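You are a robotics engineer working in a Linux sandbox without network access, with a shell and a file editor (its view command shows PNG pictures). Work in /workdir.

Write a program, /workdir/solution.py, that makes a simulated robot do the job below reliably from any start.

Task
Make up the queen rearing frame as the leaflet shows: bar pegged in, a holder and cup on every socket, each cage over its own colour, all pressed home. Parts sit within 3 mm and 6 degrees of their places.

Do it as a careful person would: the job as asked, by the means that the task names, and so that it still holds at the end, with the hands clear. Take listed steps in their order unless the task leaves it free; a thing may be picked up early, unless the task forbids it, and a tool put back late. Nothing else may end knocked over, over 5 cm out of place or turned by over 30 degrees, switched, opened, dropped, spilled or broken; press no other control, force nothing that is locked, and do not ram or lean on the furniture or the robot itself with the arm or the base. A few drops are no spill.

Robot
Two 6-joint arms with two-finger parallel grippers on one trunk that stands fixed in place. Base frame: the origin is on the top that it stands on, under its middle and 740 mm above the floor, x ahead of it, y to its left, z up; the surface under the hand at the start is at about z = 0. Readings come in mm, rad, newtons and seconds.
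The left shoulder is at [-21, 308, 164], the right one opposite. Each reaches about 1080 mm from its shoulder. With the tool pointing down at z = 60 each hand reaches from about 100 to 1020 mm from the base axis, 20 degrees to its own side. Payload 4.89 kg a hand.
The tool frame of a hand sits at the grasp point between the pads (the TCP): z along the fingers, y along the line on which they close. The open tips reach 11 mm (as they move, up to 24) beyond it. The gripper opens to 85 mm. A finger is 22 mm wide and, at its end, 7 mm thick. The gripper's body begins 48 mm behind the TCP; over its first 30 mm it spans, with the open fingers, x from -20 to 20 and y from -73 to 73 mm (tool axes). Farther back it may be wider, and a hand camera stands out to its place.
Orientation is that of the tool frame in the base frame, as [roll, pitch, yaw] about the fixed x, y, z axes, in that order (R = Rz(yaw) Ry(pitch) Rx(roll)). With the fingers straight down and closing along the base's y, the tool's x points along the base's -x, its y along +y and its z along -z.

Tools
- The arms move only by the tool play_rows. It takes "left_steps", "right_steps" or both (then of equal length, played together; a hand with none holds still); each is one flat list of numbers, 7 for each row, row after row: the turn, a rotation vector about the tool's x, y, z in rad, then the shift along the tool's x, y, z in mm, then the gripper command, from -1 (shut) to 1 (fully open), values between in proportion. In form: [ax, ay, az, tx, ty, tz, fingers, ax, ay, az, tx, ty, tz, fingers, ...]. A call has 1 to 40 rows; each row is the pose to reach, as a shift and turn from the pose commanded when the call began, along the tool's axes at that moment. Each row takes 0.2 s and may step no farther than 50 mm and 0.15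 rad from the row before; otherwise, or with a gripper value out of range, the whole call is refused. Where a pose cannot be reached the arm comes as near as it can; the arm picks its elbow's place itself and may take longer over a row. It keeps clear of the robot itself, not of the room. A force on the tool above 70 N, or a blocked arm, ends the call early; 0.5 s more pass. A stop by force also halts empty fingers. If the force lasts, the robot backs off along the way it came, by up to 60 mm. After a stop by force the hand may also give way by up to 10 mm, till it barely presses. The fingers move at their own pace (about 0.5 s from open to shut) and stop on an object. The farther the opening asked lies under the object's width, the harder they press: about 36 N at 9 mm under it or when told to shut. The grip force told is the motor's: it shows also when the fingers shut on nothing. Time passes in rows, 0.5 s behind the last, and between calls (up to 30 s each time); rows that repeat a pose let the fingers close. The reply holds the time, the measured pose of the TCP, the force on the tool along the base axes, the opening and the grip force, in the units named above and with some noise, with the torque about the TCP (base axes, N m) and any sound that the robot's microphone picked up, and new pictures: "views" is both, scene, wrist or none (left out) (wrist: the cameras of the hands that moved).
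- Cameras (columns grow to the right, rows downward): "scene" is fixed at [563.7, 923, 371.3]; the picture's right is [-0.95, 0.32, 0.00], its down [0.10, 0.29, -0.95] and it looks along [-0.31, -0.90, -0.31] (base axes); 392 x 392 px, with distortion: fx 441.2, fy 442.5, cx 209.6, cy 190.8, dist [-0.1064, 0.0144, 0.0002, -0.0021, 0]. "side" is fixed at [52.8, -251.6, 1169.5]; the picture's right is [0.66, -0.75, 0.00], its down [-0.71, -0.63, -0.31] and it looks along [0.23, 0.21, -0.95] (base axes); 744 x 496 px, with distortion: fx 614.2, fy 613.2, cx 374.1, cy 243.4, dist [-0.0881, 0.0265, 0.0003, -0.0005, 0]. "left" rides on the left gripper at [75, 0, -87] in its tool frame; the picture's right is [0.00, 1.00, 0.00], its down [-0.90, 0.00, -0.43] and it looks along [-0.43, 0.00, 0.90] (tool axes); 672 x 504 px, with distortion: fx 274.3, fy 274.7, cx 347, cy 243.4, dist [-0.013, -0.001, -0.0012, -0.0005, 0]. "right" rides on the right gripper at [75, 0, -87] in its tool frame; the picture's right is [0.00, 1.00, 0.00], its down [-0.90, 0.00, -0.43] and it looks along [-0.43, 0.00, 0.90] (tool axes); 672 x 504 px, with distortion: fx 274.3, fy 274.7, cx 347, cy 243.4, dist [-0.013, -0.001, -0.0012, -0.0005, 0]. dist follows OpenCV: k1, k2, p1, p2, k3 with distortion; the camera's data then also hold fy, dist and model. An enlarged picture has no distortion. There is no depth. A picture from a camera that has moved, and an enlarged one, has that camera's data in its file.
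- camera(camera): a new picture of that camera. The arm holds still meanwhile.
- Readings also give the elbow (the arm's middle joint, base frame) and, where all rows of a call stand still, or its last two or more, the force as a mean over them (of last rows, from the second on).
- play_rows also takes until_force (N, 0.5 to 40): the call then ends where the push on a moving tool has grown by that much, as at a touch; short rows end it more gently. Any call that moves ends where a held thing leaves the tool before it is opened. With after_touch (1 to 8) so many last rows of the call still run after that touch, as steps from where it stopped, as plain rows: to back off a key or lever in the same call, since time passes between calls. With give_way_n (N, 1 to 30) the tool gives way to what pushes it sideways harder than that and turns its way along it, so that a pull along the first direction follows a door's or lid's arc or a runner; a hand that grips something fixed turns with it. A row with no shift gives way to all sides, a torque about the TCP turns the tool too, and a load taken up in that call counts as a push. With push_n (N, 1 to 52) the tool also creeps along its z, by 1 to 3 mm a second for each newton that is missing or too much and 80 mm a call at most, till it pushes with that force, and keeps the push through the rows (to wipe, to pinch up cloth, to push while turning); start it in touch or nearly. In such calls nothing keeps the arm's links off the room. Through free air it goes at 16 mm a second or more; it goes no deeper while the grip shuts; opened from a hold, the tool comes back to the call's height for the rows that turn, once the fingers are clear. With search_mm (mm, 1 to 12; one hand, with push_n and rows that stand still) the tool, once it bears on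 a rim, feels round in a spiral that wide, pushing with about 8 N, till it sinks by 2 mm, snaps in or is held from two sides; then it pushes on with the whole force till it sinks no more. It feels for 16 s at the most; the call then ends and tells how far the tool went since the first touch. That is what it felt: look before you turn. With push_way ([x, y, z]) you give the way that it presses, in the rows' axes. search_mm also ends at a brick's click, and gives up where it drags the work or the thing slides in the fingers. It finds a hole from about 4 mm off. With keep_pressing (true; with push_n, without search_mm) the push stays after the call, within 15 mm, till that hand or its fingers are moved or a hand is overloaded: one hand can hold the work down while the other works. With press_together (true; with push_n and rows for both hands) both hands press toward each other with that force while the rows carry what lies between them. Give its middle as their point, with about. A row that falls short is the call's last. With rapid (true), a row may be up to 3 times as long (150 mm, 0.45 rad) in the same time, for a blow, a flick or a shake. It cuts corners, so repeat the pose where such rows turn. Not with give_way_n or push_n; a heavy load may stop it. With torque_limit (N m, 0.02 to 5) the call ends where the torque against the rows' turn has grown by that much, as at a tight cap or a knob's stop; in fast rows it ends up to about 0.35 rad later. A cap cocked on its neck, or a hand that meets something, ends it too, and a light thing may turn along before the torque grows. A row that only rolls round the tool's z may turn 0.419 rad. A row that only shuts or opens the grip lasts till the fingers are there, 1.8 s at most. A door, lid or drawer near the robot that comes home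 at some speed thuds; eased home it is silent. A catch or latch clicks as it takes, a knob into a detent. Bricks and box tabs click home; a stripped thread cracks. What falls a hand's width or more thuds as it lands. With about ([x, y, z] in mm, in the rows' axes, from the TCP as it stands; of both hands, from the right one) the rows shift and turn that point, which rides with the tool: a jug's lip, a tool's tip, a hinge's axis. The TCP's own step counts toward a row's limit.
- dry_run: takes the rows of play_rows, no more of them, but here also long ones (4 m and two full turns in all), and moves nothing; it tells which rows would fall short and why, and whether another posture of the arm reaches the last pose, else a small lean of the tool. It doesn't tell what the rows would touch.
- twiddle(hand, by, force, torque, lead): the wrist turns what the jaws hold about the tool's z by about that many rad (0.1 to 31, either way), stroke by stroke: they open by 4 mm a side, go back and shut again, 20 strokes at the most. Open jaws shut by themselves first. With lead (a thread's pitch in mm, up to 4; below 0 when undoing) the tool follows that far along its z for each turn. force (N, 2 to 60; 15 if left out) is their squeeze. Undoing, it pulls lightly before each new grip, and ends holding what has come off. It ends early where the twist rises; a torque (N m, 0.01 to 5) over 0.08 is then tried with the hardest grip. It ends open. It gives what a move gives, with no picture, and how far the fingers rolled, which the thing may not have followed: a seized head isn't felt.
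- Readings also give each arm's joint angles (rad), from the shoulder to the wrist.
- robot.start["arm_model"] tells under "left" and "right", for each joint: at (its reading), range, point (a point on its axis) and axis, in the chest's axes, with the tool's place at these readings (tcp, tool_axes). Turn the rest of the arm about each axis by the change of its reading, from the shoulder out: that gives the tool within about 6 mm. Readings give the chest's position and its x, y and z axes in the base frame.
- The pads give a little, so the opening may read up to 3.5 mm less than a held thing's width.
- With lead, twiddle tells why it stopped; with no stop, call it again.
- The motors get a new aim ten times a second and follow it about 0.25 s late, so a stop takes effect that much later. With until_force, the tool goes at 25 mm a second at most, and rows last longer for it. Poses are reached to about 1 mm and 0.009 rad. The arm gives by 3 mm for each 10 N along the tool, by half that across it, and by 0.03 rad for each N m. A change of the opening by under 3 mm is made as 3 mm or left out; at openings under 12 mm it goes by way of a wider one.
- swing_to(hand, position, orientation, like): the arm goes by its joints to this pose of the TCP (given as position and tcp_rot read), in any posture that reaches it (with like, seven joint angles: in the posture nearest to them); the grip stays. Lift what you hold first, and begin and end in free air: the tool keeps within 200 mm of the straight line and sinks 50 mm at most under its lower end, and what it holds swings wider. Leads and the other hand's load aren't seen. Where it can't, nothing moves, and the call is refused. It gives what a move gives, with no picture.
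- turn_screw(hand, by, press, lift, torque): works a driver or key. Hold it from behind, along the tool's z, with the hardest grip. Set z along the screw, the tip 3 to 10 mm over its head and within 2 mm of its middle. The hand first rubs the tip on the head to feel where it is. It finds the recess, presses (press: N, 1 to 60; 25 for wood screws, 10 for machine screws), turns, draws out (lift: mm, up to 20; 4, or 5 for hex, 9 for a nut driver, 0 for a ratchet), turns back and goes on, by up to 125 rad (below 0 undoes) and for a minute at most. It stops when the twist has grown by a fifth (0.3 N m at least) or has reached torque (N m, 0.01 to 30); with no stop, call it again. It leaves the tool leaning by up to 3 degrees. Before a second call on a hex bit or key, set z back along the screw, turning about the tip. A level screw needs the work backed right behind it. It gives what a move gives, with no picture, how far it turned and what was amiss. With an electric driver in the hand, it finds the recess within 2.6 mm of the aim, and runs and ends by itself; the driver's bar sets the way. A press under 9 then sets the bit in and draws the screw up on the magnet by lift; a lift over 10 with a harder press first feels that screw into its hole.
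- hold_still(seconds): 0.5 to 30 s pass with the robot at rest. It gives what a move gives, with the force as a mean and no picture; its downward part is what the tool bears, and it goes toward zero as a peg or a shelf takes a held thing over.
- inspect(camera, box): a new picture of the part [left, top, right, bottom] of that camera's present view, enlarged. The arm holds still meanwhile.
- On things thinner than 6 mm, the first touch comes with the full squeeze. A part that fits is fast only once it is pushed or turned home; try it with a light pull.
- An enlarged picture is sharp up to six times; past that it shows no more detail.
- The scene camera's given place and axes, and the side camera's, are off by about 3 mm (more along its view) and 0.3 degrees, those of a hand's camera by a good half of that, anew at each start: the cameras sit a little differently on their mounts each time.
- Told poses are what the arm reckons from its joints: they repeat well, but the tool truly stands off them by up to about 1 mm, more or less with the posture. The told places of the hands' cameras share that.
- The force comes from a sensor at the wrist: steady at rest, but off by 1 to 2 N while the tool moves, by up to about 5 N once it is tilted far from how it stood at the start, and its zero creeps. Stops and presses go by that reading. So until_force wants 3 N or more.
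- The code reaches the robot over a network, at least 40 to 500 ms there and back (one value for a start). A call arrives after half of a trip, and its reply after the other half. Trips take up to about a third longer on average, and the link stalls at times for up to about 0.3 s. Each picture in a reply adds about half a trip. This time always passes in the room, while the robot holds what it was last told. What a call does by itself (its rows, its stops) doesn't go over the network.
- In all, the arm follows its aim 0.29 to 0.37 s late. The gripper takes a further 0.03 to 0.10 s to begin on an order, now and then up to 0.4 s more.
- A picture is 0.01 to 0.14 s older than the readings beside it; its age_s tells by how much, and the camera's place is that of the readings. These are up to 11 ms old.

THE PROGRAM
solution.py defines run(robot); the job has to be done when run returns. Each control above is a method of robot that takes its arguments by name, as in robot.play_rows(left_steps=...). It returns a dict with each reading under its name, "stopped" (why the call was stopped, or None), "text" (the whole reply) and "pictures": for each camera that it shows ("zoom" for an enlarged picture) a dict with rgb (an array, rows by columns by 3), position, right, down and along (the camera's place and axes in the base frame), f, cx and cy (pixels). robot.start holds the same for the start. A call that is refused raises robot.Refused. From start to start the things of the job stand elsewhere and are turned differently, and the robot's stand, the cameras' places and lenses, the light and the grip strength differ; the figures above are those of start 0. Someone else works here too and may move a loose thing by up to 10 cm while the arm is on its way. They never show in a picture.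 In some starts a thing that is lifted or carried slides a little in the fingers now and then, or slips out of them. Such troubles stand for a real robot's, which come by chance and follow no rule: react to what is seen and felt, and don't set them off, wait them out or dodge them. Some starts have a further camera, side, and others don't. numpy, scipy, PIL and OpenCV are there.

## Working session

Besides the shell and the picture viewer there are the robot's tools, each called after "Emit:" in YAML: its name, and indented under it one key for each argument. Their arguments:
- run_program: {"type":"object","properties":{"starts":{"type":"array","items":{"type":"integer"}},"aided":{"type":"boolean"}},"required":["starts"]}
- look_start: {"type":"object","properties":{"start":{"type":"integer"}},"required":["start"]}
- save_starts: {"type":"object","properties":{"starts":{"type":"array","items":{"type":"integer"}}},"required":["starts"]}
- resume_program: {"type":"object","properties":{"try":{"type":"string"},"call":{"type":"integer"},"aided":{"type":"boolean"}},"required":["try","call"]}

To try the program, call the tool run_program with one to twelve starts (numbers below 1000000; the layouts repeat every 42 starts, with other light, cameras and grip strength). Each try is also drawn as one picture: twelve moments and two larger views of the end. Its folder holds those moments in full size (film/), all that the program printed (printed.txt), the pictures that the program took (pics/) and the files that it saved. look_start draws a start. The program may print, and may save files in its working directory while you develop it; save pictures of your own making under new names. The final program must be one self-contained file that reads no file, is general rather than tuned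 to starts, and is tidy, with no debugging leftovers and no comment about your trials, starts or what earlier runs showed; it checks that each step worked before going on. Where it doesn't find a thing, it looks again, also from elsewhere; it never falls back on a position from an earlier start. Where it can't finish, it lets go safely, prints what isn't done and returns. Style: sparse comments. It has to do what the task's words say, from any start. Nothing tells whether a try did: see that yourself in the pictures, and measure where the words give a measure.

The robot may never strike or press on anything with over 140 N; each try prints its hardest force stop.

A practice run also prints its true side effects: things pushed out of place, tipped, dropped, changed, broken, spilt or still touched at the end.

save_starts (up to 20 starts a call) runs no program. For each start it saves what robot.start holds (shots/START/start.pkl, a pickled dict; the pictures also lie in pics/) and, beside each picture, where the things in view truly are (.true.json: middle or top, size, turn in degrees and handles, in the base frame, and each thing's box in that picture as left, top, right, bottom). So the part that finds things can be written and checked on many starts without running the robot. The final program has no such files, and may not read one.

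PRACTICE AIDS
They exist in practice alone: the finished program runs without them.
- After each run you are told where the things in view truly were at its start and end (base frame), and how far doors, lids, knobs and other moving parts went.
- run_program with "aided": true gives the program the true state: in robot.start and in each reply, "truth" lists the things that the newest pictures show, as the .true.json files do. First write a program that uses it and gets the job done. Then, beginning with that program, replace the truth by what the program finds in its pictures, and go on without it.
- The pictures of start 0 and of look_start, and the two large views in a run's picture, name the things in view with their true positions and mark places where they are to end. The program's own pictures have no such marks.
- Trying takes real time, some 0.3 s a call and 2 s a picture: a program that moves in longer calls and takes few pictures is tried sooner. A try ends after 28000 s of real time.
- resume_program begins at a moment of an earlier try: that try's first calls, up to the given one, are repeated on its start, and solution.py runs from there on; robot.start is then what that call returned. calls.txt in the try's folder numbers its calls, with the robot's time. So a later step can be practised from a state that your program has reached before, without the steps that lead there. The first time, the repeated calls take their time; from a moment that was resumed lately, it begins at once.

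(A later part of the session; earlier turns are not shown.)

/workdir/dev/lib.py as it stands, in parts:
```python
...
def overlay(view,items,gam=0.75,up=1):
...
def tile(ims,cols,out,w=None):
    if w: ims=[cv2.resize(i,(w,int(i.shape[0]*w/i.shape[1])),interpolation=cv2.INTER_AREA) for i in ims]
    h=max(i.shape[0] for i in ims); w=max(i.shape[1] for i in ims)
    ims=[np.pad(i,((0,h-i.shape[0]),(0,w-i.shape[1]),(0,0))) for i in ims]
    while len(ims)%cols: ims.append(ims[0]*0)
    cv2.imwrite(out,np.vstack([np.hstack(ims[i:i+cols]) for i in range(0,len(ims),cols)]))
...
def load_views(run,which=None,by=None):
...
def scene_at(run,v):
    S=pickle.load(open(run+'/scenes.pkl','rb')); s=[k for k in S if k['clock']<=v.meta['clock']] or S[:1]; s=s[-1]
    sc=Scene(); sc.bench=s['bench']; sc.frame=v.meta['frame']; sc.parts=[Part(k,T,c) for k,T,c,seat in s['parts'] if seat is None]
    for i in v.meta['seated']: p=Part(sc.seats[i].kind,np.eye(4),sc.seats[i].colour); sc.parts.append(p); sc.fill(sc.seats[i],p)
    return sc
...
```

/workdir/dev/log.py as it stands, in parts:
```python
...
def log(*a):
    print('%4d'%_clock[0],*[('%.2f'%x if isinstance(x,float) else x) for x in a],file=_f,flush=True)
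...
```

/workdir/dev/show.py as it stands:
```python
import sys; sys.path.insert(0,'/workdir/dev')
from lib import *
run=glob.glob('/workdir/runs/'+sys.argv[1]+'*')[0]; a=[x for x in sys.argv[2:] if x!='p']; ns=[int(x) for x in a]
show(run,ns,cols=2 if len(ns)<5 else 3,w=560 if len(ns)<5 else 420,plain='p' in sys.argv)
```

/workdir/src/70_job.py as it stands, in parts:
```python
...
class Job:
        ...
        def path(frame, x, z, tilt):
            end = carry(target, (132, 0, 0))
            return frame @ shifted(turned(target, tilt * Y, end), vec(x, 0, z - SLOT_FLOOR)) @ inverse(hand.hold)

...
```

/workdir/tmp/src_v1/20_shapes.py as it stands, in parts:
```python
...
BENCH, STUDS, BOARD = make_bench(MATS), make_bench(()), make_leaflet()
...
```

Emit:
run_program:
  starts: [0,20,2,12,33]

```text
start 0: the program ran to its end; ended at 2185 s after 1150 calls; force stops 0; side effects: none; picture: runs/029_start0/film.png
truly, at the start (base frame, mm): rearing frame middle [426.0, 26.0, 41.0], turned -93.0 degrees; cell bar middle [465.0, 335.0, 19.0], turned -90.0 degrees; locking peg middle [359.0, 218.0, 15.0], turned -66.0 degrees; locking peg middle [363.0, 399.0, 15.0], turned 93.0 degrees; cell cup middle [363.0, -285.0, 17.0], turned 75.0 degrees; cell cup middle [495.0, -372.0, 17.0], turned -14.0 degrees; cell cup middle [418.0, -333.0, 17.0], turned 64.0 degrees; cell cup middle [397.0, -287.0, 17.0], turned 36.0 degrees; cell cup middle [339.0, -169.0, 17.0], turned -104.0 degrees; cup holder middle [298.0, 412.0, 16.0], turned 66.0 degrees; queen cage middle [498.0, -259.0, 20.0], turned -166.0 degrees; cup holder middle [178.0, 407.0, 8.0], turned -113.0 degrees; queen cage middle [222.0, -428.0, 11.0], turned -124.0 degrees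; cup holder middle [293.0, 257.0, 16.0], turned 12.0 degrees; queen cage middle [501.0, -167.0, 20.0], turned -99.0 degrees; cup holder middle [219.0, 232.0, 8.0], turned -172.0 degrees
truly, at the end (base frame, mm): rearing frame middle [427.0, 25.0, 41.0], turned -93.0 degrees; cell bar middle [427.0, 24.0, 61.0], turned -93.0 degrees; locking peg middle [425.0, 147.0, 66.0], turned -93.0 degrees; locking peg middle [413.0, -97.0, 66.0], turned -92.0 degrees; cell cup middle [426.0, 24.0, 88.0], turned -111.0 degrees; cell cup middle [430.0, 112.0, 88.0], turned 68.0 degrees; cell cup middle [429.0, 68.0, 88.0], turned -38.0 degrees; cell cup middle [424.0, -20.0, 88.0], turned 52.0 degrees; cell cup middle [422.0, -64.0, 88.0], turned -48.0 degrees; cup holder middle [422.0, -64.0, 76.0], turned 69.0 degrees; queen cage middle [431.0, 112.0, 99.0], turned 166.0 degrees; cup holder middle [431.0, 112.0, 76.0], turned 178.0 degrees; queen cage middle [429.0, 68.0, 99.0], turned -130.0 degrees; cup holder middle [427.0, 24.0, 76.0], turned 82.0 degrees; queen cage middle [427.0, 24.0, 99.0], turned 55.0 degrees; cup holder middle [429.0, 68.0, 76.0], turned 120.0 degrees
the holder on green: no free way for the right arm; looking again
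the holder on yellow: the holder is not in the fingers; looking again
the cage on green: the green cage is not where it was; looking again
The frame is made up.

start 20: the program ran to its end; ended at 2412 s after 1251 calls; force stops 0; side effects: none; picture: runs/029_start20/film.png
truly, at the start (base frame, mm): rearing frame middle [357.0, 133.0, 41.0], turned -89.0 degrees; cell bar middle [432.0, 547.0, 19.0], turned -91.0 degrees; locking peg middle [348.0, 362.0, 15.0], turned 147.0 degrees; locking peg middle [513.0, 503.0, 15.0], turned 162.0 degrees; cell cup middle [399.0, -119.0, 17.0], turned 176.0 degrees; cell cup middle [346.0, -200.0, 17.0], turned 35.0 degrees; cell cup middle [410.0, -241.0, 17.0], turned 147.0 degrees; cell cup middle [396.0, -200.0, 17.0], turned 27.0 degrees; cell cup middle [370.0, -288.0, 17.0], turned 88.0 degrees; cup holder middle [264.0, 528.0, 16.0], turned -33.0 degrees; queen cage middle [347.0, -110.0, 20.0], turned 27.0 degrees; cup holder middle [142.0, 496.0, 8.0], turned -173.0 degrees; queen cage middle [233.0, -307.0, 19.0], turned 105.0 degrees; cup holder middle [253.0, 421.0, 16.0], turned -101.0 degrees; queen cage middle [483.0, 64.0, 12.0], turned -152.0 degrees; cup holder middle [212.0, 255.0, 8.0], turned 67.0 degrees
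truly, at the end (base frame, mm): rearing frame middle [356.0, 133.0, 41.0], turned -89.0 degrees; cell bar middle [357.0, 133.0, 61.0], turned -89.0 degrees; locking peg middle [346.0, 255.0, 66.0], turned -90.0 degrees; locking peg middle [351.0, 11.0, 66.0], turned -89.0 degrees; cell cup middle [359.0, 45.0, 88.0], turned -107.0 degrees; cell cup middle [358.0, 88.0, 88.0], turned -166.0 degrees; cell cup middle [407.0, -243.0, 17.0], turned 146.0 degrees; cell cup middle [356.0, 132.0, 88.0], turned 4.0 degrees; cell cup middle [356.0, 176.0, 88.0], turned 153.0 degrees; cup holder middle [355.0, 221.0, 76.0], turned 102.0 degrees; queen cage middle [343.0, -114.0, 20.0], turned 25.0 degrees; cup holder middle [357.0, 89.0, 76.0], turned 76.0 degrees; queen cage middle [356.0, 177.0, 99.0], turned -29.0 degrees; cup holder middle [357.0, 133.0, 76.0], turned 64.0 degrees; queen cage middle [357.0, 133.0, 99.0], turned 51.0 degrees; cup holder middle [358.0, 45.0, 76.0], turned 31.0 degrees
the bar: the bar is not where it was; looking again
the holder on white: the left hand met something; looking again
the holder on white: the left hand met something; looking again
the cup on green: the cup is not where it was; looking again
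the cup on red: the cup is not where it was; looking again
the cup on red: the cup has moved in the fingers; looking again
the cup on yellow: the cup is not where it was; looking again
the cup on yellow: the right hand fell short; looking again
the cup on yellow: the right hand met something; looking again
the cup on yellow: the cup is not where it was; looking again
the cup on white: the right hand met something; looking again
the cup on white: the right hand met something; looking again
the cup on white: the right hand met something; looking again
the cup on white: the right hand met something; looking again
the cup on white: the right hand met something; looking again
the cup on white: the right hand met something; looking again
the cup on white: the right hand met something; looking again
the cup on white: the right hand met something; looking again
the cup on white: the right hand met something; looking again
the cage on blue: the blue cage is not where it was; looking again
the cage on green: the green cage is not where it was; looking again
the cage on yellow: the yellow cage is not where it was; looking again
Not done: the cup on white, the cage on white

start 2: the program ran to its end; ended at 2404 s after 1160 calls; force stops 0; side effects: none; picture: runs/029_start2/film.png
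truly, at the start (base frame, mm): rearing frame middle [309.0, 125.0, 41.0], turned 41.0 degrees; cell bar middle [465.0, 435.0, 19.0], turned -90.0 degrees; locking peg middle [357.0, 347.0, 15.0], turned -149.0 degrees; locking peg middle [351.0, 588.0, 10.0], turned -32.0 degrees; cell cup middle [474.0, -174.0, 17.0], turned 72.0 degrees; cell cup middle [495.0, -98.0, 17.0], turned 115.0 degrees; cell cup middle [352.0, -323.0, 9.0], turned -143.0 degrees; cell cup middle [534.0, -184.0, 9.0], turned -128.0 degrees; cell cup middle [375.0, -112.0, 17.0], turned 22.0 degrees; cup holder middle [212.0, 558.0, 8.0], turned 175.0 degrees; queen cage middle [481.0, -298.0, 20.0], turned 166.0 degrees; cup holder middle [228.0, 517.0, 11.0], turned 134.0 degrees; queen cage middle [488.0, -132.0, 20.0], turned -118.0 degrees; cup holder middle [247.0, 385.0, 16.0], turned 36.0 degrees; queen cage middle [363.0, -64.0, 20.0], turned -139.0 degrees; cup holder middle [255.0, 420.0, 16.0], turned 115.0 degrees
truly, at the end (base frame, mm): rearing frame middle [308.0, 127.0, 41.0], turned 41.0 degrees; cell bar middle [308.0, 126.0, 61.0], turned 41.0 degrees; locking peg middle [221.0, 41.0, 66.0], turned 41.0 degrees; locking peg middle [406.0, 199.0, 66.0], turned 40.0 degrees; cell cup middle [308.0, 125.0, 88.0], turned 144.0 degrees; cell cup middle [341.0, 154.0, 88.0], turned -166.0 degrees; cell cup middle [242.0, 69.0, 88.0], turned -129.0 degrees; cell cup middle [275.0, 96.0, 88.0], turned -167.0 degrees; cell cup middle [374.0, 183.0, 88.0], turned 7.0 degrees; cup holder middle [375.0, 184.0, 76.0], turned 41.0 degrees; queen cage middle [242.0, 68.0, 99.0], turned -107.0 degrees; cup holder middle [242.0, 68.0, 76.0], turned 119.0 degrees; queen cage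 middle [275.0, 97.0, 99.0], turned -77.0 degrees; cup holder middle [275.0, 97.0, 76.0], turned 73.0 degrees; queen cage middle [308.0, 126.0, 99.0], turned -44.0 degrees; cup holder middle [341.0, 155.0, 76.0], turned -18.0 degrees
the peg at the white end: the right arm did not arrive: it fell short; looking again
the holder on green: the holder is not where it was; looking again
the cup on white: the cup is not in the fingers; looking again
the cup on white: the cup is not where it was; looking again
the cage on blue: the blue cage is not where it was; looking again
the cage on red: the red cage is not where it was; looking again
the cage on yellow: the yellow cage is not where it was; looking again
the cage on white: the white cage is not where it was; looking again
The frame is made up.

start 12: the program ran to its end; ended at 2903 s after 1561 calls; force stops 1, the hardest at 86 N; side effects: none; picture: runs/029_start12/film.png
truly, at the start (base frame, mm): rearing frame middle [369.0, 121.0, 41.0], turned 176.0 degrees; cell bar middle [531.0, 503.0, 18.0], turned -76.0 degrees; locking peg middle [365.0, 364.0, 15.0], turned 180.0 degrees; locking peg middle [350.0, 553.0, 15.0], turned -85.0 degrees; cell cup middle [351.0, -56.0, 17.0], turned -162.0 degrees; cell cup middle [570.0, -149.0, 6.0], turned 119.0 degrees; cell cup middle [311.0, -107.0, 17.0], turned 67.0 degrees; cell cup middle [462.0, -206.0, 17.0], turned 98.0 degrees; cell cup middle [385.0, -245.0, 17.0], turned -167.0 degrees; cup holder middle [258.0, 544.0, 16.0], turned -45.0 degrees; queen cage middle [497.0, -363.0, 12.0], turned 121.0 degrees; cup holder middle [175.0, 492.0, 8.0], turned -152.0 degrees; queen cage middle [501.0, -202.0, 20.0], turned 175.0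 degrees; cup holder middle [261.0, 273.0, 11.0], turned -92.0 degrees; queen cage middle [403.0, -77.0, 20.0], turned 148.0 degrees; cup holder middle [272.0, 426.0, 16.0], turned -43.0 degrees
truly, at the end (base frame, mm): rearing frame middle [437.0, 246.0, 41.0], turned -179.0 degrees; cell bar middle [437.0, 246.0, 61.0], turned -179.0 degrees; locking peg middle [558.0, 259.0, 66.0], turned -176.0 degrees; locking peg middle [315.0, 254.0, 66.0], turned -2.0 degrees; cell cup middle [349.0, 244.0, 88.0], turned 155.0 degrees; cell cup middle [570.0, -149.0, 6.0], turned 119.0 degrees; cell cup middle [393.0, 246.0, 88.0], turned 0.0 degrees; cell cup middle [437.0, 246.0, 88.0], turned -11.0 degrees; cell cup middle [481.0, 247.0, 88.0], turned -66.0 degrees; cup holder middle [349.0, 244.0, 76.0], turned 86.0 degrees; queen cage middle [497.0, -363.0, 12.0], turned 121.0 degrees; cup holder middle [393.0, 245.0, 76.0], turned 105.0 degrees; queen cage middle [481.0, 247.0, 99.0], turned -131.0 degrees; cup holder middle [481.0, 247.0, 76.0], turned 60.0 degrees; queen cage middle [437.0, 246.0, 99.0], turned -80.0 degrees; cup holder middle [437.0, 246.0, 76.0], turned 136.0 degrees
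the peg at the blue end: the frame is not where it was; looking again
the peg at the blue end: no such part is to be seen; looking again
the peg at the blue end: no such part is to be seen; looking again
the peg at the blue end: no such part is to be seen; looking again
the peg at the blue end: no such part is to be seen; looking again
the peg at the blue end: no such part is to be seen; looking again
the peg at the blue end: no such part is to be seen; looking again
the peg at the blue end: no such part is to be seen; looking again
the peg at the blue end: no such part is to be seen; looking again
the holder on blue: the holder is not where it was; looking again
the holder on red: the holder is not where it was; looking again
the holder on red: the holder is not in the fingers; looking again
the holder on yellow: the holder lies where the fingers cannot take it; looking again
the holder on yellow: the holder lies where the fingers cannot take it; looking again
the holder on yellow: the holder lies where the fingers cannot take it; looking again
the holder on yellow: the holder lies where the fingers cannot take it; looking again
the holder on yellow: the holder lies where the fingers cannot take it; looking again
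the holder on yellow: the holder lies where the fingers cannot take it; looking again
the holder on yellow: the holder lies where the fingers cannot take it; looking again
the holder on white: the holder lies where the fingers cannot take it; looking again
the holder on white: the holder lies where the fingers cannot take it; looking again
the holder on white: the holder lies where the fingers cannot take it; looking again
the holder on white: the holder lies where the fingers cannot take it; looking again
the holder on white: the holder lies where the fingers cannot take it; looking again
the holder on white: the holder lies where the fingers cannot take it; looking again
the holder on white: the holder lies where the fingers cannot take it; looking again
the holder on white: the holder lies where the fingers cannot take it; looking again
the holder on white: the holder lies where the fingers cannot take it; looking again
the cup on green: the right arm did not arrive: it fell short; looking again
the cup on yellow: the cup is not in the fingers; looking again
Not done: the peg at the blue end, the holder on white, the cup on white, the cage on white

start 33: the program ran to its end; ended at 2312 s after 1155 calls; force stops 0; side effects: none; picture: runs/029_start33/film.png
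truly, at the start (base frame, mm): rearing frame middle [337.0, -67.0, 41.0], turned -90.0 degrees; cell bar middle [315.0, 374.0, 19.0], turned 2.0 degrees; locking peg middle [399.0, 173.0, 15.0], turned 114.0 degrees; locking peg middle [392.0, 305.0, 15.0], turned -46.0 degrees; cell cup middle [349.0, -544.0, 9.0], turned 128.0 degrees; cell cup middle [324.0, -364.0, 17.0], turned -171.0 degrees; cell cup middle [265.0, -346.0, 17.0], turned 169.0 degrees; cell cup middle [416.0, -455.0, 17.0], turned -51.0 degrees; cell cup middle [303.0, -319.0, 17.0], turned 92.0 degrees; cup holder middle [128.0, 314.0, 11.0], turned 176.0 degrees; queen cage middle [368.0, -374.0, 20.0], turned -143.0 degrees; cup holder middle [44.0, 262.0, 8.0], turned 58.0 degrees; queen cage middle [269.0, -449.0, 20.0], turned -82.0 degrees; cup holder middle [32.0, 84.0, 8.0], turned 133.0 degrees; queen cage middle [406.0, -246.0, 19.0], turned 98.0 degrees; cup holder middle [35.0, 174.0, 8.0], turned 120.0 degrees
truly, at the end (base frame, mm): rearing frame middle [337.0, -68.0, 41.0], turned -90.0 degrees; cell bar middle [338.0, -69.0, 61.0], turned -90.0 degrees; locking peg middle [331.0, 53.0, 66.0], turned -90.0 degrees; locking peg middle [329.0, -190.0, 66.0], turned -91.0 degrees; cell cup middle [349.0, -544.0, 9.0], turned 128.0 degrees; cell cup middle [337.0, -69.0, 88.0], turned -54.0 degrees; cell cup middle [337.0, -113.0, 88.0], turned 160.0 degrees; cell cup middle [338.0, -25.0, 88.0], turned 125.0 degrees; cell cup middle [337.0, -157.0, 88.0], turned -114.0 degrees; cup holder middle [128.0, 314.0, 11.0], turned 174.0 degrees; queen cage middle [370.0, -373.0, 20.0], turned 38.0 degrees; cup holder middle [338.0, -69.0, 76.0], turned 138.0 degrees; queen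 cage middle [338.0, -25.0, 99.0], turned -106.0 degrees; cup holder middle [338.0, -25.0, 76.0], turned 94.0 degrees; queen cage middle [338.0, -69.0, 99.0], turned -40.0 degrees; cup holder middle [337.0, -113.0, 76.0], turned 128.0 degrees
the peg at the white end: the peg is not where it was; looking again
the holder on red: the holder sits badly in the fingers; looking again
the holder on red: the holder sits badly in the fingers; looking again
the holder on white: the holder lies where the fingers cannot take it; looking again
the holder on white: the holder lies where the fingers cannot take it; looking again
the holder on white: the holder lies where the fingers cannot take it; looking again
the holder on white: the holder lies where the fingers cannot take it; looking again
the holder on white: the holder lies where the fingers cannot take it; looking again
the holder on white: the holder lies where the fingers cannot take it; looking again
the holder on white: the holder lies where the fingers cannot take it; looking again
the holder on white: the holder lies where the fingers cannot take it; looking again
the holder on white: the holder lies where the fingers cannot take it; looking again
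the cage on red: the red cage is not in the fingers; looking again
Not done: the holder on white, the cup on white, the cage on white
```

```bash
cd /workdir; grep -h cpu runs/029*/log.txt; cat > dev/l.sh <<'E'
#!/bin/bash
# l.sh run start from to
awk -v a=$3 -v b=$4 '$1+0>=a && $1+0<=b' /workdir/runs/$1_start$2/log.txt | grep -v "${5:-   push}" | awk '/^ *[0-9]+ +view/{v=v" v"$3; next} {print $0 v; v=""}' | tr -s ' ' | cut -c1-190
E
chmod +x dev/l.sh; grep -n "stopped" runs/029_start12/log.txt | head; dev/l.sh 029 12 0 900 | grep -v "patch\|->" | head -70
```

```text
2184 cpu 230.58 MB 406
2903 cpu 408.11 MB 363
2403 cpu 219.68 MB 408
2411 cpu 380.73 MB 396
2311 cpu 250.11 MB 371
213: 520       stopped: stopped in row 4 (left hand): the held thing left the tool; the comman [351.7 261.4 189.4] [ 1.4  0.1 -1.1]
215: 520    look failed the left arm did not arrive: stopped in row 4 (left hand): the held thing left the tool; the commanded pose is now the measured one
 44 survey: frame [370.3 120.2 0. ] 0.61
 84 calibrate right 6 [369.7 121.1 0.4] [ 0. -0.3 0.6] 0.80 v24 v25 v26 v27 v28 v29
 84 slots 0.56 0.08
 127 calibrate left 6 [369.7 121.3 -0. ] [ 0.2 -0. 2.7] 0.79 v30 v31 v32 v33 v34 v35
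 127 slots 0.65 0.06
 127 bench 0.64 [380. 130.2 0. ]
 127 bar [529.4 503.8 6.1] [ 0.1 -0. 1. ] 0.65
 272 SEAT the bar 1
 272 direct 2.52
 272 pick bar [530.7 503.6 17. ] [ 0.1 -0. 1. ] left tool [-0.1 0. -1. ] hold [-0. 0. -1.] [-2.5 -0. 26.8] open 9.00 short 0
 282 follow [-0.2 0.4 0.2] 0.20 0.58 v70
 288 follow [ 0.3 -0.1 0.4] 0.40 0.59 v71
 297 grip [0.1 0. 0.8] 20.50 [ 1.2 0.1 -0.2]
 304 in hand [-0.4 -0.1 -0.2] 0.10 0.64 v72
 304 frame [-0. -0.2 -0. ] 0.01 0.74 v73
 311 in hand [ 0.4 -0.4 -0.2] -0.30 0.63 v74
 322 bar [-0.4 0.2 0.3] [ 0.1 0.1 -0.3]
 325 bar [ 3.9 -0.3 0.2] [ 1.1 -0.2 0.3]
 329 bar [ 2.5 -1.1 1. ] [-0.9 -0. -0.3]
 332 bar [-1.2 -2.4 0.5] [-0.4 0. -0.5]
 351 frame [0. 0.1 0.2] -0.03 0.93 v75
 351 stands [0.2 0.4 1.1] 0.90 0.48
 367 PRESS bar -0.10 13.90 
 369 SEAT the peg at the white end 1
 369 direct 1.40
 369 pick peg [365.6 364.9 14.7] [ 0. 1. -0.] left tool [ 0. -0. -1.] hold [ 1. -0. -0.] [-55.5 0. 20. ] open 9.00 short 0
 373 follow [-0.3 -0.2 -0.1] 0.20 0.59 v76
 377 follow [ 0.3 -0.1 -0.1] 0.00 0.58 v77
 386 grip [-0.6 0. 0.2] 14.00 [-0. -0.5 -0.4]
 390 in hand [-0.1 -0.2 -0.2] -0.10 0.51 v78
 390 wide [-0.1 -0.2 -0.2] -0.10 0.61
 390 frame [-1.9 0.7 -0. ] -0.13 0.78 v79
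 398 in hand [-0.4 -0. -0.2] 0.70 0.56 v80
 398 wide [-0.4 -0. -0.2] 0.70 0.66
 398 frame [ 0.2 0.4 -0.1] -0.11 0.80 v81
 430 in hand [-0.1 0. -0.3] -0.40 0.47 v82
 430 wide [ 1.2 0.3 11.7] 0.50 0.63
 430 frame [-0.6 -0.6 -0.1] 0.03 0.75 v83
 430 peg short 0.53
 437 frame [ 0.7 -0.2 0.3] 0.18 0.91 v84
 437 stands [ 0.5 0.2 -0.7] 0.70 0.76
 437 SEAT the peg at the blue end 1
 437 direct 0.89
 437 pick peg [349.8 553.5 15.3] [-1. -0.1 -0. ] left tool [ 0. 0. -1.] hold [ 1. 0. -0.] [-55.5 0. 19. ] open 9.00 short 0
 443 follow [-0.3 -0.2 -0.1] 0.00 0.59 v85
 449 follow [ 0.4 0.2 -0.4] 0.50 0.59 v86
 458 grip [ 0.4 -0. -0.3] 14.00 [ 0.4 -0.1 -0.5]
 464 in hand [0.1 0.2 0.1] 0.30 0.61 v87
 464 wide [0.1 0.2 0.1] 0.30 0.71
 464 frame [-0.1 0.3 -0.1] 0.05 0.76 v88
 471 in hand [ 0.1 -0.4 0. ] -0.10 0.51 v89
 471 wide [ 0.1 -0.4 0. ] -0.10 0.61
 471 frame [ 0. 0.3 -0.1] 0.03 0.85 v90
 502 in hand [-0.1 -0. -0.4] -0.10 0.52 v91
 502 wide [ 0.9 0.4 11.3] -2.90 0.72
 502 frame [-0.2 -0.7 0.1] 0.17 0.74 v92
 502 peg short 2.01
 511 in hand [ 0.2 -0.1 0.4] -2.10 0.59 v93
 511 wide [ 0.2 -0.1 0.4] -2.10 0.69
 511 frame [-0.2 -0.4 0. ] -0.39 0.27 v94
 511 SETBACK the frame is not where it was
 518 RECOVERY SETBACK the peg is not in the fingers
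 520 stopped: stopped in row 4 (left hand): the held thing left the tool; the comman [351.7 261.4 189.4] [ 1.4 0.1 -1.1]
 520 short [352.2 261.3 189.1] [ 0.2 -0.3 2.2 1.8 1.7 -1. ] [351.7 261.4 189.4] [ 0.2 -0.3 2.2 1.8 1.7 -1. ] 2
 520 look failed the left arm did not arrive: stopped in row 4 (left hand): the held thing left the tool; the commanded pose is now the measured one
 600 survey: frame [436.5 246.3 0. ] 0.71
 614 frame [ 0.5 -0.3 0.2] 0.00 0.63 v131 v132
 631 short [281.5 326.9 98.1] [-0.5 -0.8 2.7 1.8 1.4 1.5] [164.4 289.1 173.9] [ 0.3 -0.8 2.4 1.4 1.7 2.3] 2
 631 look failed the left arm did not arrive: it fell short
 640 SEAT the peg at the blue end 2
```

```bash
cd /workdir && grep -n "SETBACK" runs/029_start20/log.txt | cut -c1-90 | tr '\n' ';'; echo; dev/l.sh 029 20 300 2400 | grep -B7 "SETBACK" | grep -v "direct\|^--" | head -120
```

```text
118: 339 SETBACK the bar is not where it was;414: 970 SETBACK the left hand met something;425: 991 SETBACK the left hand met something;544:1261 SETBACK the cup is not where it was;598:1365 SETBACK the cup is not where it was;627:1419 SETBACK the cup has moved in the fingers;694:1556 SETBACK the cup is not where it was;709:1581 SETBACK the right hand fell short;719:1603 SETBACK the right hand met something;726:1619 SETBACK the cup is not where it was;793:1739 SETBACK the right hand met something;811:1766 SETBACK the right hand met something;829:1800 SETBACK the right hand met something;847:1827 SETBACK the right hand met something;865:1856 SETBACK the right hand met something;883:1889 SETBACK the right hand met something;901:1916 SETBACK the right hand met something;919:1948 SETBACK the right hand met something;937:1976 SETBACK the right hand met something;943:1986 SETBACK the blue cage is not where it was;987:2081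 SETBACK the green cage is not where it was;1062:2285 SETBACK the yellow cage is not where it was;
 319 patch white [ 345. -111.] 659 [('holder', 0.24, 0.84), ('cage', 0.63, 0.91)] v80 v81
 319 -> white cage [ 346.8 -109.8 18.9] [ 0.5 -0.9 -0. ]
 328 patch orange [ -48. -194.] 1728 [('cup', 0.24, 0.2), ('peg', 0.14, 0.04)] v82 v83
 328 SEAT the bar 1
 328 pick bar [434.1 546.6 18.3] [0. 0. 1.] left tool [-0. -0. -1.] hold [-0. -0. -1.] [-2.5 0. 26.8] open 9.00 short 0
 339 follow [-0.4 0.5 0. ] 0.40 0.53 v84
 339 SETBACK the bar is not where it was
 953 staging 7.19
 953 pick holder [263.5 528. 16.2] [-0.8 0.5 -0. ] left tool [-0.2 0.1 -1. ] hold [ 1. -0. 0.3] [-18.3 0. 15.9] open 9.00 short 0.00
 962 follow [-0.3 -0.2 0.2] 0.20 0.89 v147
 967 follow [ 0.2 0.2 -0. ] 0.10 0.86 v148
 970 stopped: stopped in row 8 (left hand): the force on the tool changed by as much [261.2 528.8 40.3] [-0.1 -0.8 0.7]
 970 short [260.9 529.7 36.5] [261.2 528.8 40.3] [-0.8 -0.3 2.7 2.3 1.8 -1.4] [-0.1 -0.8 0.7]
 970 SETBACK the left hand met something
 973 staging 7.38
 973 pick holder [263.5 528. 16.3] [-0.8 0.5 0. ] left tool [-0.2 0.1 -1. ] hold [-1. -0. 0.3] [18.3 0. 15.9] open 9.00 short 0.00
 986 follow [ 0.3 -0.1 0.1] 0.20 0.90 v149
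 989 follow [ 0.1 -0. -0.1] 0.10 0.83 v150
 991 stopped: stopped in row 9 (left hand): the force on the tool changed by as much [262. 529.6 40.9] [-1. -0.7 2.7]
 991 short [261.4 529.6 36.4] [262. 529.6 40.9] [-0.8 -0.3 2.7 2.3 1.8 1.8] [-1. -0.7 2.7]
 991 SETBACK the left hand met something
1229 frame [-0.2 -0. -0.3] -0.03 0.73 v182
1229 stands [ 0. 0.2 -1. ] 0.50 0.83
1251 PRESS cup -1.20 48.40 
1253 SEAT the cup on green 1
1253 pick cup [ 346.2 -199. 15.4] [0. 0. 1.] right tool [-0. -0. -1.] hold [ 0. -0. -1.] [ 0. 0. 33.5] open 9.00 short 0.00
1261 follow [0.2 0.1 0. ] 0.00 0.25 v183
1261 SETBACK the cup is not where it was
1334 frame [-0.1 -0.2 -0.2] -0.06 0.71 v195
1334 stands [ 0.2 -0. -1.1] 0.80 0.83
1357 PRESS cup -0.90 48.30 
1359 SEAT the cup on red 1
1359 pick cup [ 396. -200. 15.5] [0.1 0. 1. ] right tool [-0.1 -0. -1. ] hold [ 0. -0. -1.] [ 4. -0. 33.5] open 9.00 short 0.00
1365 follow [-0.3 0. -0. ] 0.10 0.33 v196
1365 SETBACK the cup is not where it was
1397 follow [ 0.3 -0.1 -0.1] 0.10 0.74 v206
1406 grip [0.4 0. 1.9] 12.10 [ 3.1 -0.1 14.8]
1411 in hand [0. 0.1 0.1] 0.50 0.42 v207
1411 wide [0. 0.1 0.1] 0.50 0.52
1411 frame [-0.1 -0.5 -0.2] 0.06 0.72 v208
1419 in hand [0. 0.1 0. ] 0.10 0.34 v209
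1419 wide [0. 0.1 0. ] 0.10 0.44
1419 SETBACK the cup has moved in the fingers
1524 frame [-0.5 0.2 -0.2] -0.20 0.66 v225
1524 stands [-0.3 0.1 -0.7] 0.40 0.82
1547 PRESS cup -1.20 49.50 
1549 SEAT the cup on yellow 1
1549 pick cup [ 410.7 -240.9 15.7] [ 0. -0. 1.] right tool [-0. 0. -1.] hold [-0. 0. -1.] [ 0. 0. 33.5] open 9.00 short 0.00
1556 follow [-0.7 0. -0. ] 0.10 0.13 v226
1556 SETBACK the cup is not where it was
1563 -> cup [ 407.9 -241.6 16.1] [ 0. -0. 1.]
1563 SEAT the cup on yellow 2
1563 pick cup [ 407.9 -241.6 16.1] [ 0. -0. 1.] right tool [-0. 0. -1.] hold [-0. 0. -1.] [ 0. 0. 33.5] open 9.00 short 0.00
1570 follow [-0.5 -0.7 0.1] 0.60 0.82 v231
1575 follow [ 0.5 -0.1 -0.1] 0.30 0.73 v232
1581 short [ 408.2 -242.9 41.1] [ 408. -243.2 43.5] [ 0.1 0. 2.4 2.4 1.6 -0.9] [-4.7 -5.6 20.1]
1581 SETBACK the right hand fell short
1584 SEAT the cup on yellow 3
1584 pick cup [ 407.9 -242.4 16.1] [ 0. -0. 1.] right tool [-0. 0. -1.] hold [-0. -0. -1.] [-0. -0. 33.5] open 9.00 short 0.00
1595 follow [-0.2 -0.3 0.2] 0.50 0.84 v233
1600 follow [ 0. -0.2 -0. ] 0.30 0.68 v234
1603 stopped: stopped in row 8 (right hand): the force on the tool changed by as muc [ 408.6 -243. 43.4] [0. 0.6 0.6]
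1603 short [ 407.9 -243.1 41.3] [ 408.6 -243. 43.4] [0.1 0. 2.4 2.4 1.6 2.2] [0. 0.6 0.6]
1603 SETBACK the right hand met something
1606 SEAT the cup on yellow 4
1606 pick cup [ 368. -287.2 16.5] [ 0. -0. 1.] right tool [-0. 0. -1.] hold [-0. 0. -1.] [ 4. -0. 33.5] open 9.00 short 0.00
1619 follow [-0.7 -0.5 0. ] 0.10 0.27 v235
1619 SETBACK the cup is not where it was
1718 pick cup [ 407.7 -242.9 16.3] [ 0. -0. 1.] right tool [-0. 0. -1.] hold [-0. 0. -1.] [ 0. 0. 33.5] open 9.00 short 0.00
1730 follow [-0.3 0.7 0.2] 0.20 0.85 v248
1736 follow [ 0. -0.2 -0.1] 0.20 0.72 v249
1739 stopped: stopped in row 9 (right hand): the force on the tool changed by as muc [ 407. -242.9 43.7] [-0.5 0.6 0.5]
1739 short [ 407.6 -242.7 41.4] [ 407. -242.9 43.7] [ 0.1 0. 2.4 2.5 1.6 -1.1] [-0.5 0.6 0.5]
1739 SETBACK the right hand met something
1742 staging 2.17
1742 pick cup [ 407.5 -242.5 16.4] [ 0. -0. 1.] right tool [-0. 0. -1.] hold [-0. -0. -1.] [-0. -0. 32.] open 9.00 short 0.00
1758 follow [-0.1 0.1 0.1] 0.20 0.86 v250
1763 follow [ 0.2 -0.6 -0.1] 0.10 0.77 v251
1766 stopped: stopped in row 9 (right hand): the force on the tool changed by as muc [ 407.5 -243.2 43.8] [-0.2 0.3 0.6]
1766 short [ 407.7 -243.3 39.9] [ 407.5 -243.2 43.8] [ 0.1 0. 2.4 2.4 1.6 -1.4] [-0.2 0.3 0.6]
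1766 SETBACK the right hand met something
1769 staging 2.17
1769 pick cup [ 407.6 -243. 16.4] [ 0. -0. 1.] right tool [-0. 0. -1.] hold [ 0. 0. -1.] [ 0. 0. 32.] open 9.00 short 0.00
1792 follow [0.3 0.4 0.1] 0.40 0.87 v252
1797 follow [ 0.1 -0.1 -0.1] 0.10 0.71 v253
1800 stopped: stopped in row 9 (right hand): the force on the tool changed by as muc [ 408. -242.9 43.9] [-0.1 0. 0.5]
1800 short [ 408.1 -242.8 40. ] [ 408. -242.9 43.9] [0.1 0. 2.4 2.5 1.6 2. ] [-0.1 0. 0.5]
1800 SETBACK the right hand met something
1803 staging 2.17
1803 pick cup [ 408. -242.7 16.5] [ 0. -0. 1.] right tool [-0. 0. -1.] hold [ 0. -0. -1.] [ 0. 0. 32.] open 9.00 short 0.00
1819 follow [ 0. -0. 0.2] 0.10 0.85 v254
1824 follow [-0.2 0.2 -0. ] 0.10 0.74 v255
1827 stopped: stopped in row 9 (right hand): the force on the tool changed by as muc [ 408.2 -242.8 43.9] [-0.1 0. 0.6]
1827 short [ 407.9 -242.6 40.2] [ 408.2 -242.8 43.9] [0.1 0. 2.4 2.4 1.6 1.7] [-0.1 0. 0.6]
1827 SETBACK the right hand met something
1830 staging 2.30
1830 pick cup [ 407.8 -242.6 16.7] [ 0. -0. 1.] right tool [ 0.1 0.2 -1. ] hold [ 0.3 -0. -1. ] [-4. 0. 31.2] open 9.00 short 0.00
1847 follow [ 0.2 -0.1 0.1] 0.00 0.90 v256
1853 follow [ 0.2 -0.1 -0. ] 0.10 0.77 v257
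1856 stopped: stopped in row 8 (right hand): the force on the tool changed by as muc [ 406.4 -246.8 44.5] [-0.2 -0.1 0.8]
1856 short [ 406.4 -246.5 39.4] [ 406.4 -246.8 44.5] [-0.1 -0. 2.6 2.6 1.3 2. ] [-0.2 -0.1 0.8]
1856 SETBACK the right hand met something
1859 staging 2.27
1859 pick cup [ 408.3 -242.8 16.8] [ 0. -0. 1.] right tool [ 0.1 0.2 -1. ] hold [-0.3 -0. -1. ] [ 4. 0. 31.2] open 9.00 short 0.00
1881 follow [-0.5 0.6 0.1] 0.40 0.82 v258
1887 follow [ 0.1 -0.6 -0.2] 0.00 0.76 v259
1889 stopped: stopped in row 8 (right hand): the force on the tool changed by as muc [ 406.3 -246.5 44.4] [0.2 0.9 0.3]
1889 short [ 406.2 -246.7 39.3] [ 406.3 -246.5 44.4] [-0.1 -0. 2.6 2.6 1.3 -1.1] [0.2 0.9 0.3]
1889 SETBACK the right hand met something
1893 staging 2.31
1893 pick cup [ 407.9 -242.8 16.7] [ 0. -0. 1.] right tool [-0.1 -0.2 -1. ] hold [ 0.3 0. -1. ] [-4. 0. 31.2] open 9.00 short 0.00
1910 follow [-0.7 0.3 0.1] 0.10 0.90 v260
1913 follow [-0.2 -0.3 -0.1] 0.30 0.73 v261
1916 stopped: stopped in row 7 (right hand): the force on the tool changed by as muc [ 409.1 -239.1 45.5] [ 0.2 -0.3 0.5]
1916 short [ 408.4 -239.1 39.4] [ 409.1 -239.1 45.5] [ 0.3 0.1 2.3 2.3 1.8 -1. ] [ 0.2 -0.3 0.5]
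1916 SETBACK the right hand met something
1919 staging 2.22
1919 pick cup [ 407. -242.8 16.7] [ 0. -0. 1.] right tool [-0. 0. -1.] hold [ 0. -0. -1.] [-1. -0. 32.] open 9.00 short 0.00
1940 follow [0.6 0.1 0.2] 0.30 0.86 v262
1945 follow [-0. 0.3 0. ] 0.20 0.78 v263
```

```bash
cd /workdir && sed -i 's/^run=.*a=/run=glob.glob("\/workdir\/runs\/"+sys.argv[1]+("" if "start" in sys.argv[1] else "*"))[0]; a=/' dev/show.py && python3 dev/show.py 029_start20 147 148 183 206 207 226 231 232 84
```

```text
(no output)
```

View /workdir/tmp/a.png

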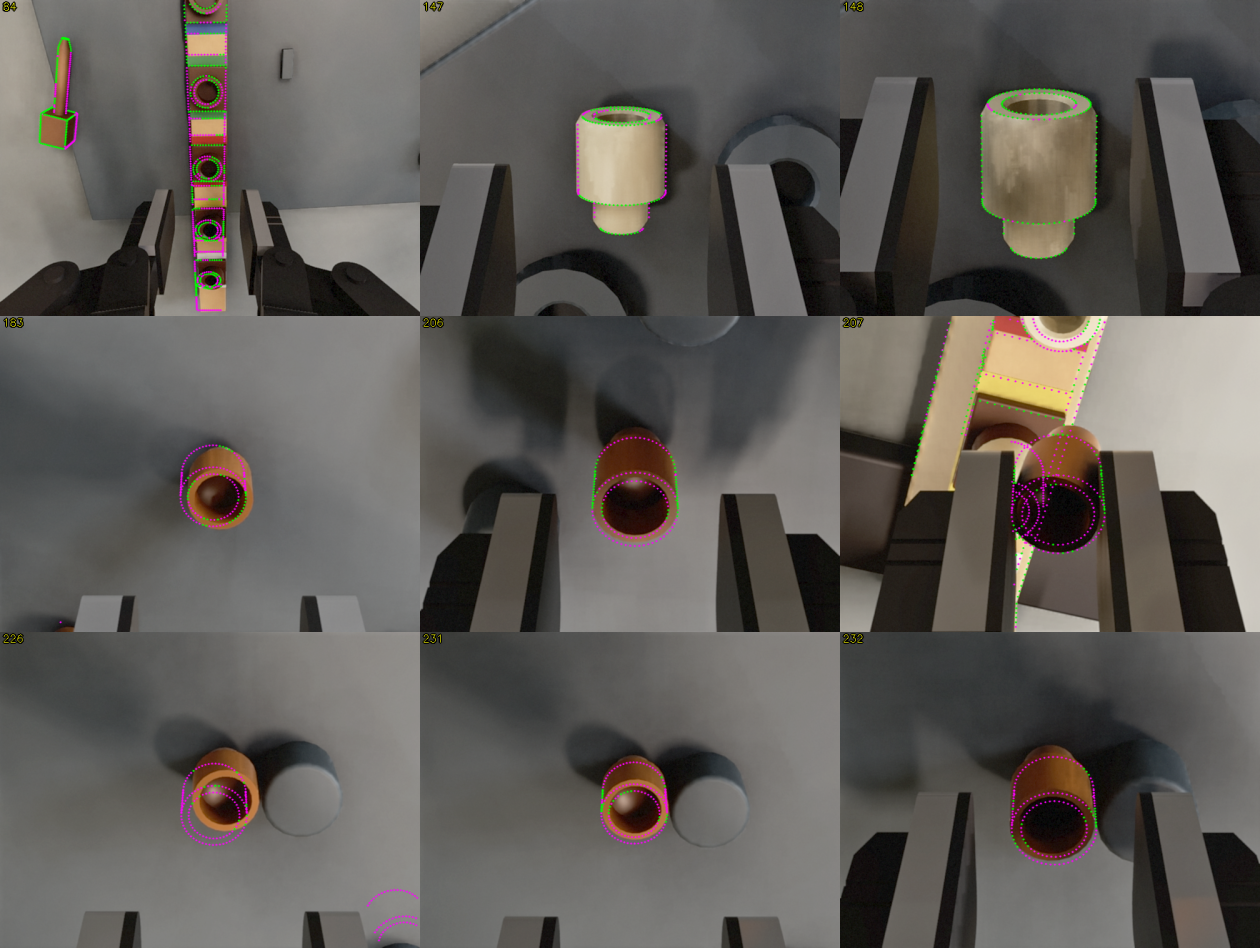

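```bash
cd /workdir && grep -h "bench" runs/029*/log.txt; grep -h -A3 "SETBACK the .* is not where" runs/029_start{20,2}/log.txt >/dev/null; for s in 20 2 0 33 12; do echo start $s; dev/l.sh 029 $s 0 9999 | grep -v "patch\|direct" | grep -B2 -A1 "is not where it was" | grep -E "pick|follow|->" | cut -c1-75 | paste - - - | cut -c1-200; done; cat > tmp/t22.py <<'E'
import sys; sys.path.insert(0,'/workdir/dev')
from lib import *
run='runs/029_start20'; vs=load_views(run,[5,9,17,21]); sc=scene_at(run,vs[0]); sc.bench=pickle.load(open(run+'/scenes.pkl','rb'))[0]['bench']
tile([overlay(v,[(BENCH,sc.bench)],0.6) for v in vs],2,'tmp/a.png',620)
E
python3 tmp/t22.py
```

```text
 117 bench 0.58 [380.   29.7   0. ]
 127 bench 0.64 [380.  130.2   0. ]
 136 bench 0.59 [380.4 128.4   0. ]
 116 bench 0.23 [367.  143.4   0. ]
 113 bench 0.59 [279.7 -70.    0. ]
start 20
 328 pick bar [434.1 546.6 18.3] [0. 0. 1.] left tool [-0. -0. -1.] hold [-	 339 follow [-0.4 0.5 0. ] 0.40 0.53 v84	1253 pick cup [ 346.2 -199. 15.4] [0. 0. 1.] right tool [-0. -0. -1.] hold 
1261 follow [0.2 0.1 0. ] 0.00 0.25 v183	1267 -> cup [ 345.5 -197.7 16.9] [ 0. -0. 1.]	1359 pick cup [ 396. -200. 15.5] [0.1 0. 1. ] right tool [-0.1 -0. -1. ] ho
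1365 follow [-0.3 0. -0. ] 0.10 0.33 v196	1386 -> cup [ 395.7 -198.7 16.7] [ 0. -0. 1.]	1549 pick cup [ 410.7 -240.9 15.7] [ 0. -0. 1.] right tool [-0. 0. -1.] hol
1556 follow [-0.7 0. -0. ] 0.10 0.13 v226	1563 -> cup [ 407.9 -241.6 16.1] [ 0. -0. 1.]	1606 pick cup [ 368. -287.2 16.5] [ 0. -0. 1.] right tool [-0. 0. -1.] hold
1619 follow [-0.7 -0.5 0. ] 0.10 0.27 v235	1979 pick blue cage [ 487. -165.6 18.8] [-0.5 0.9 0. ] right tool [ 0.2 -0.	1986 follow [-0.2 -0.1 -0. ] 0.20 0.12 v266
1994 -> blue cage [ 483.2 -170.5 18.7] [-0.5 0.9 0. ]	2073 pick green cage [ 337.4 -326.8 17.5] [-0.3 -0.9 -0.2] right tool [ 0.1	2081 follow [ 1. -1.1 0.1] 0.30 0.37 v277
2098 -> green cage [ 338.2 -327.4 16.4] [-0.3 -0.9 -0.2]	2269 pick yellow cage [ 233.2 -305.2 19.5] [1. 0.2 0. ] right tool [-0.7 -0	2285 follow [ 0. 0.1 -0.2] 2.20 0.51 v296
2300 -> yellow cage [ 226.3 -306.3 18.9] [ 1. 0.2 -0. ]		
start 2
 717 pick holder [255.7 419.5 15.1] [ 0.7 -0.7 0. ] left tool [-0.5 0.5 -0.	 726 follow [ 0.7 -0.4 -0. ] 0.70 0.03 v102	 739 -> holder [260.3 470.2 16.4] [ 0.7 -0.8 0. ]
1687 pick cup [ 340.7 -285.6 14.5] [-0.7 0.7 0.1] right tool [ 0.5 -0.6 -0.	1698 follow [0.3 0.6 0. ] 3.10 0.48 v185	1708 -> cup [ 340.7 -285.4 14.2] [-0.7 0.7 0. ]
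1797 pick blue cage [ 382.8 -196.2 20.3] [-0.2 -1. -0. ] right tool [ 0.1 0	1810 follow [-0.1 0.4 -0.2] 0.70 0.36 v196	1820 -> blue cage [ 379.4 -195.4 19.6] [-0.2 -1. 0. ]
2002 pick red cage [362.8 -65.4 19.5] [-0.7 -0.7 0. ] left tool [ 0.5 0.4 -	2019 follow [-0.3 0.3 -0.1] 0.40 0.25 v213	2030 -> red cage [362.3 -64.2 19.3] [-0.7 -0.7 -0. ]
2122 pick yellow cage [ 487.6 -132.4 19.9] [ 0.6 -0.8 -0. ] right tool [-0.	2135 follow [ 0.1 0.3 -0.1] 0.10 0.45 v224	2145 -> yellow cage [ 485.6 -133.8 19.6] [ 0.6 -0.8 0. ]
2246 pick white cage [ 480.6 -297.9 19.8] [-0.5 0.9 0. ] right tool [ 0.3 -	2255 follow [ 0.1 -0. -0.1] 0.20 0.37 v235	2264 -> white cage [ 478.4 -299. 19.3] [-0.5 0.9 0. ]
start 0
1696 pick green cage [ 352.5 -104.5 14.8] [ 0.6 -0.8 0.1] right tool [-0.4 	1706 follow [ 0.5 0.7 -0. ] 1.50 0.14 v198	1715 -> green cage [ 347.9 -103. 11. ] [ 0.7 -0.7 -0. ]
start 33
 390 pick peg [398.5 173.6 14.9] [ 0.9 0.4 -0. ] left tool [-0. 0. -1.] hol	 399 follow [-0.5 -0.6 0. ] 0.20 0.15 v80	 407 -> peg [395.4 178.7 15.3] [ 0.9 0.5 -0. ]
start 12
1264 pick holder [257.8 543.8 16.4] [-0.3 1. 0. ] left tool [ 0.2 -0.8 -0.5	1278 follow [-1.1 0.5 -0. ] 2.50 0.10 v371	1288 -> holder [255.1 549.8 16.1] [-0.3 0.9 0. ]
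1458 pick holder [272. 426. 15.8] [-0.3 1. 0. ] left tool [-0.3 -0.1 -1. ] 	1478 follow [ 1.2 -1.2 0. ] 2.40 0.20 v390	1487 -> holder [273.7 432.1 16.2] [-0.4 0.9 0. ]
```

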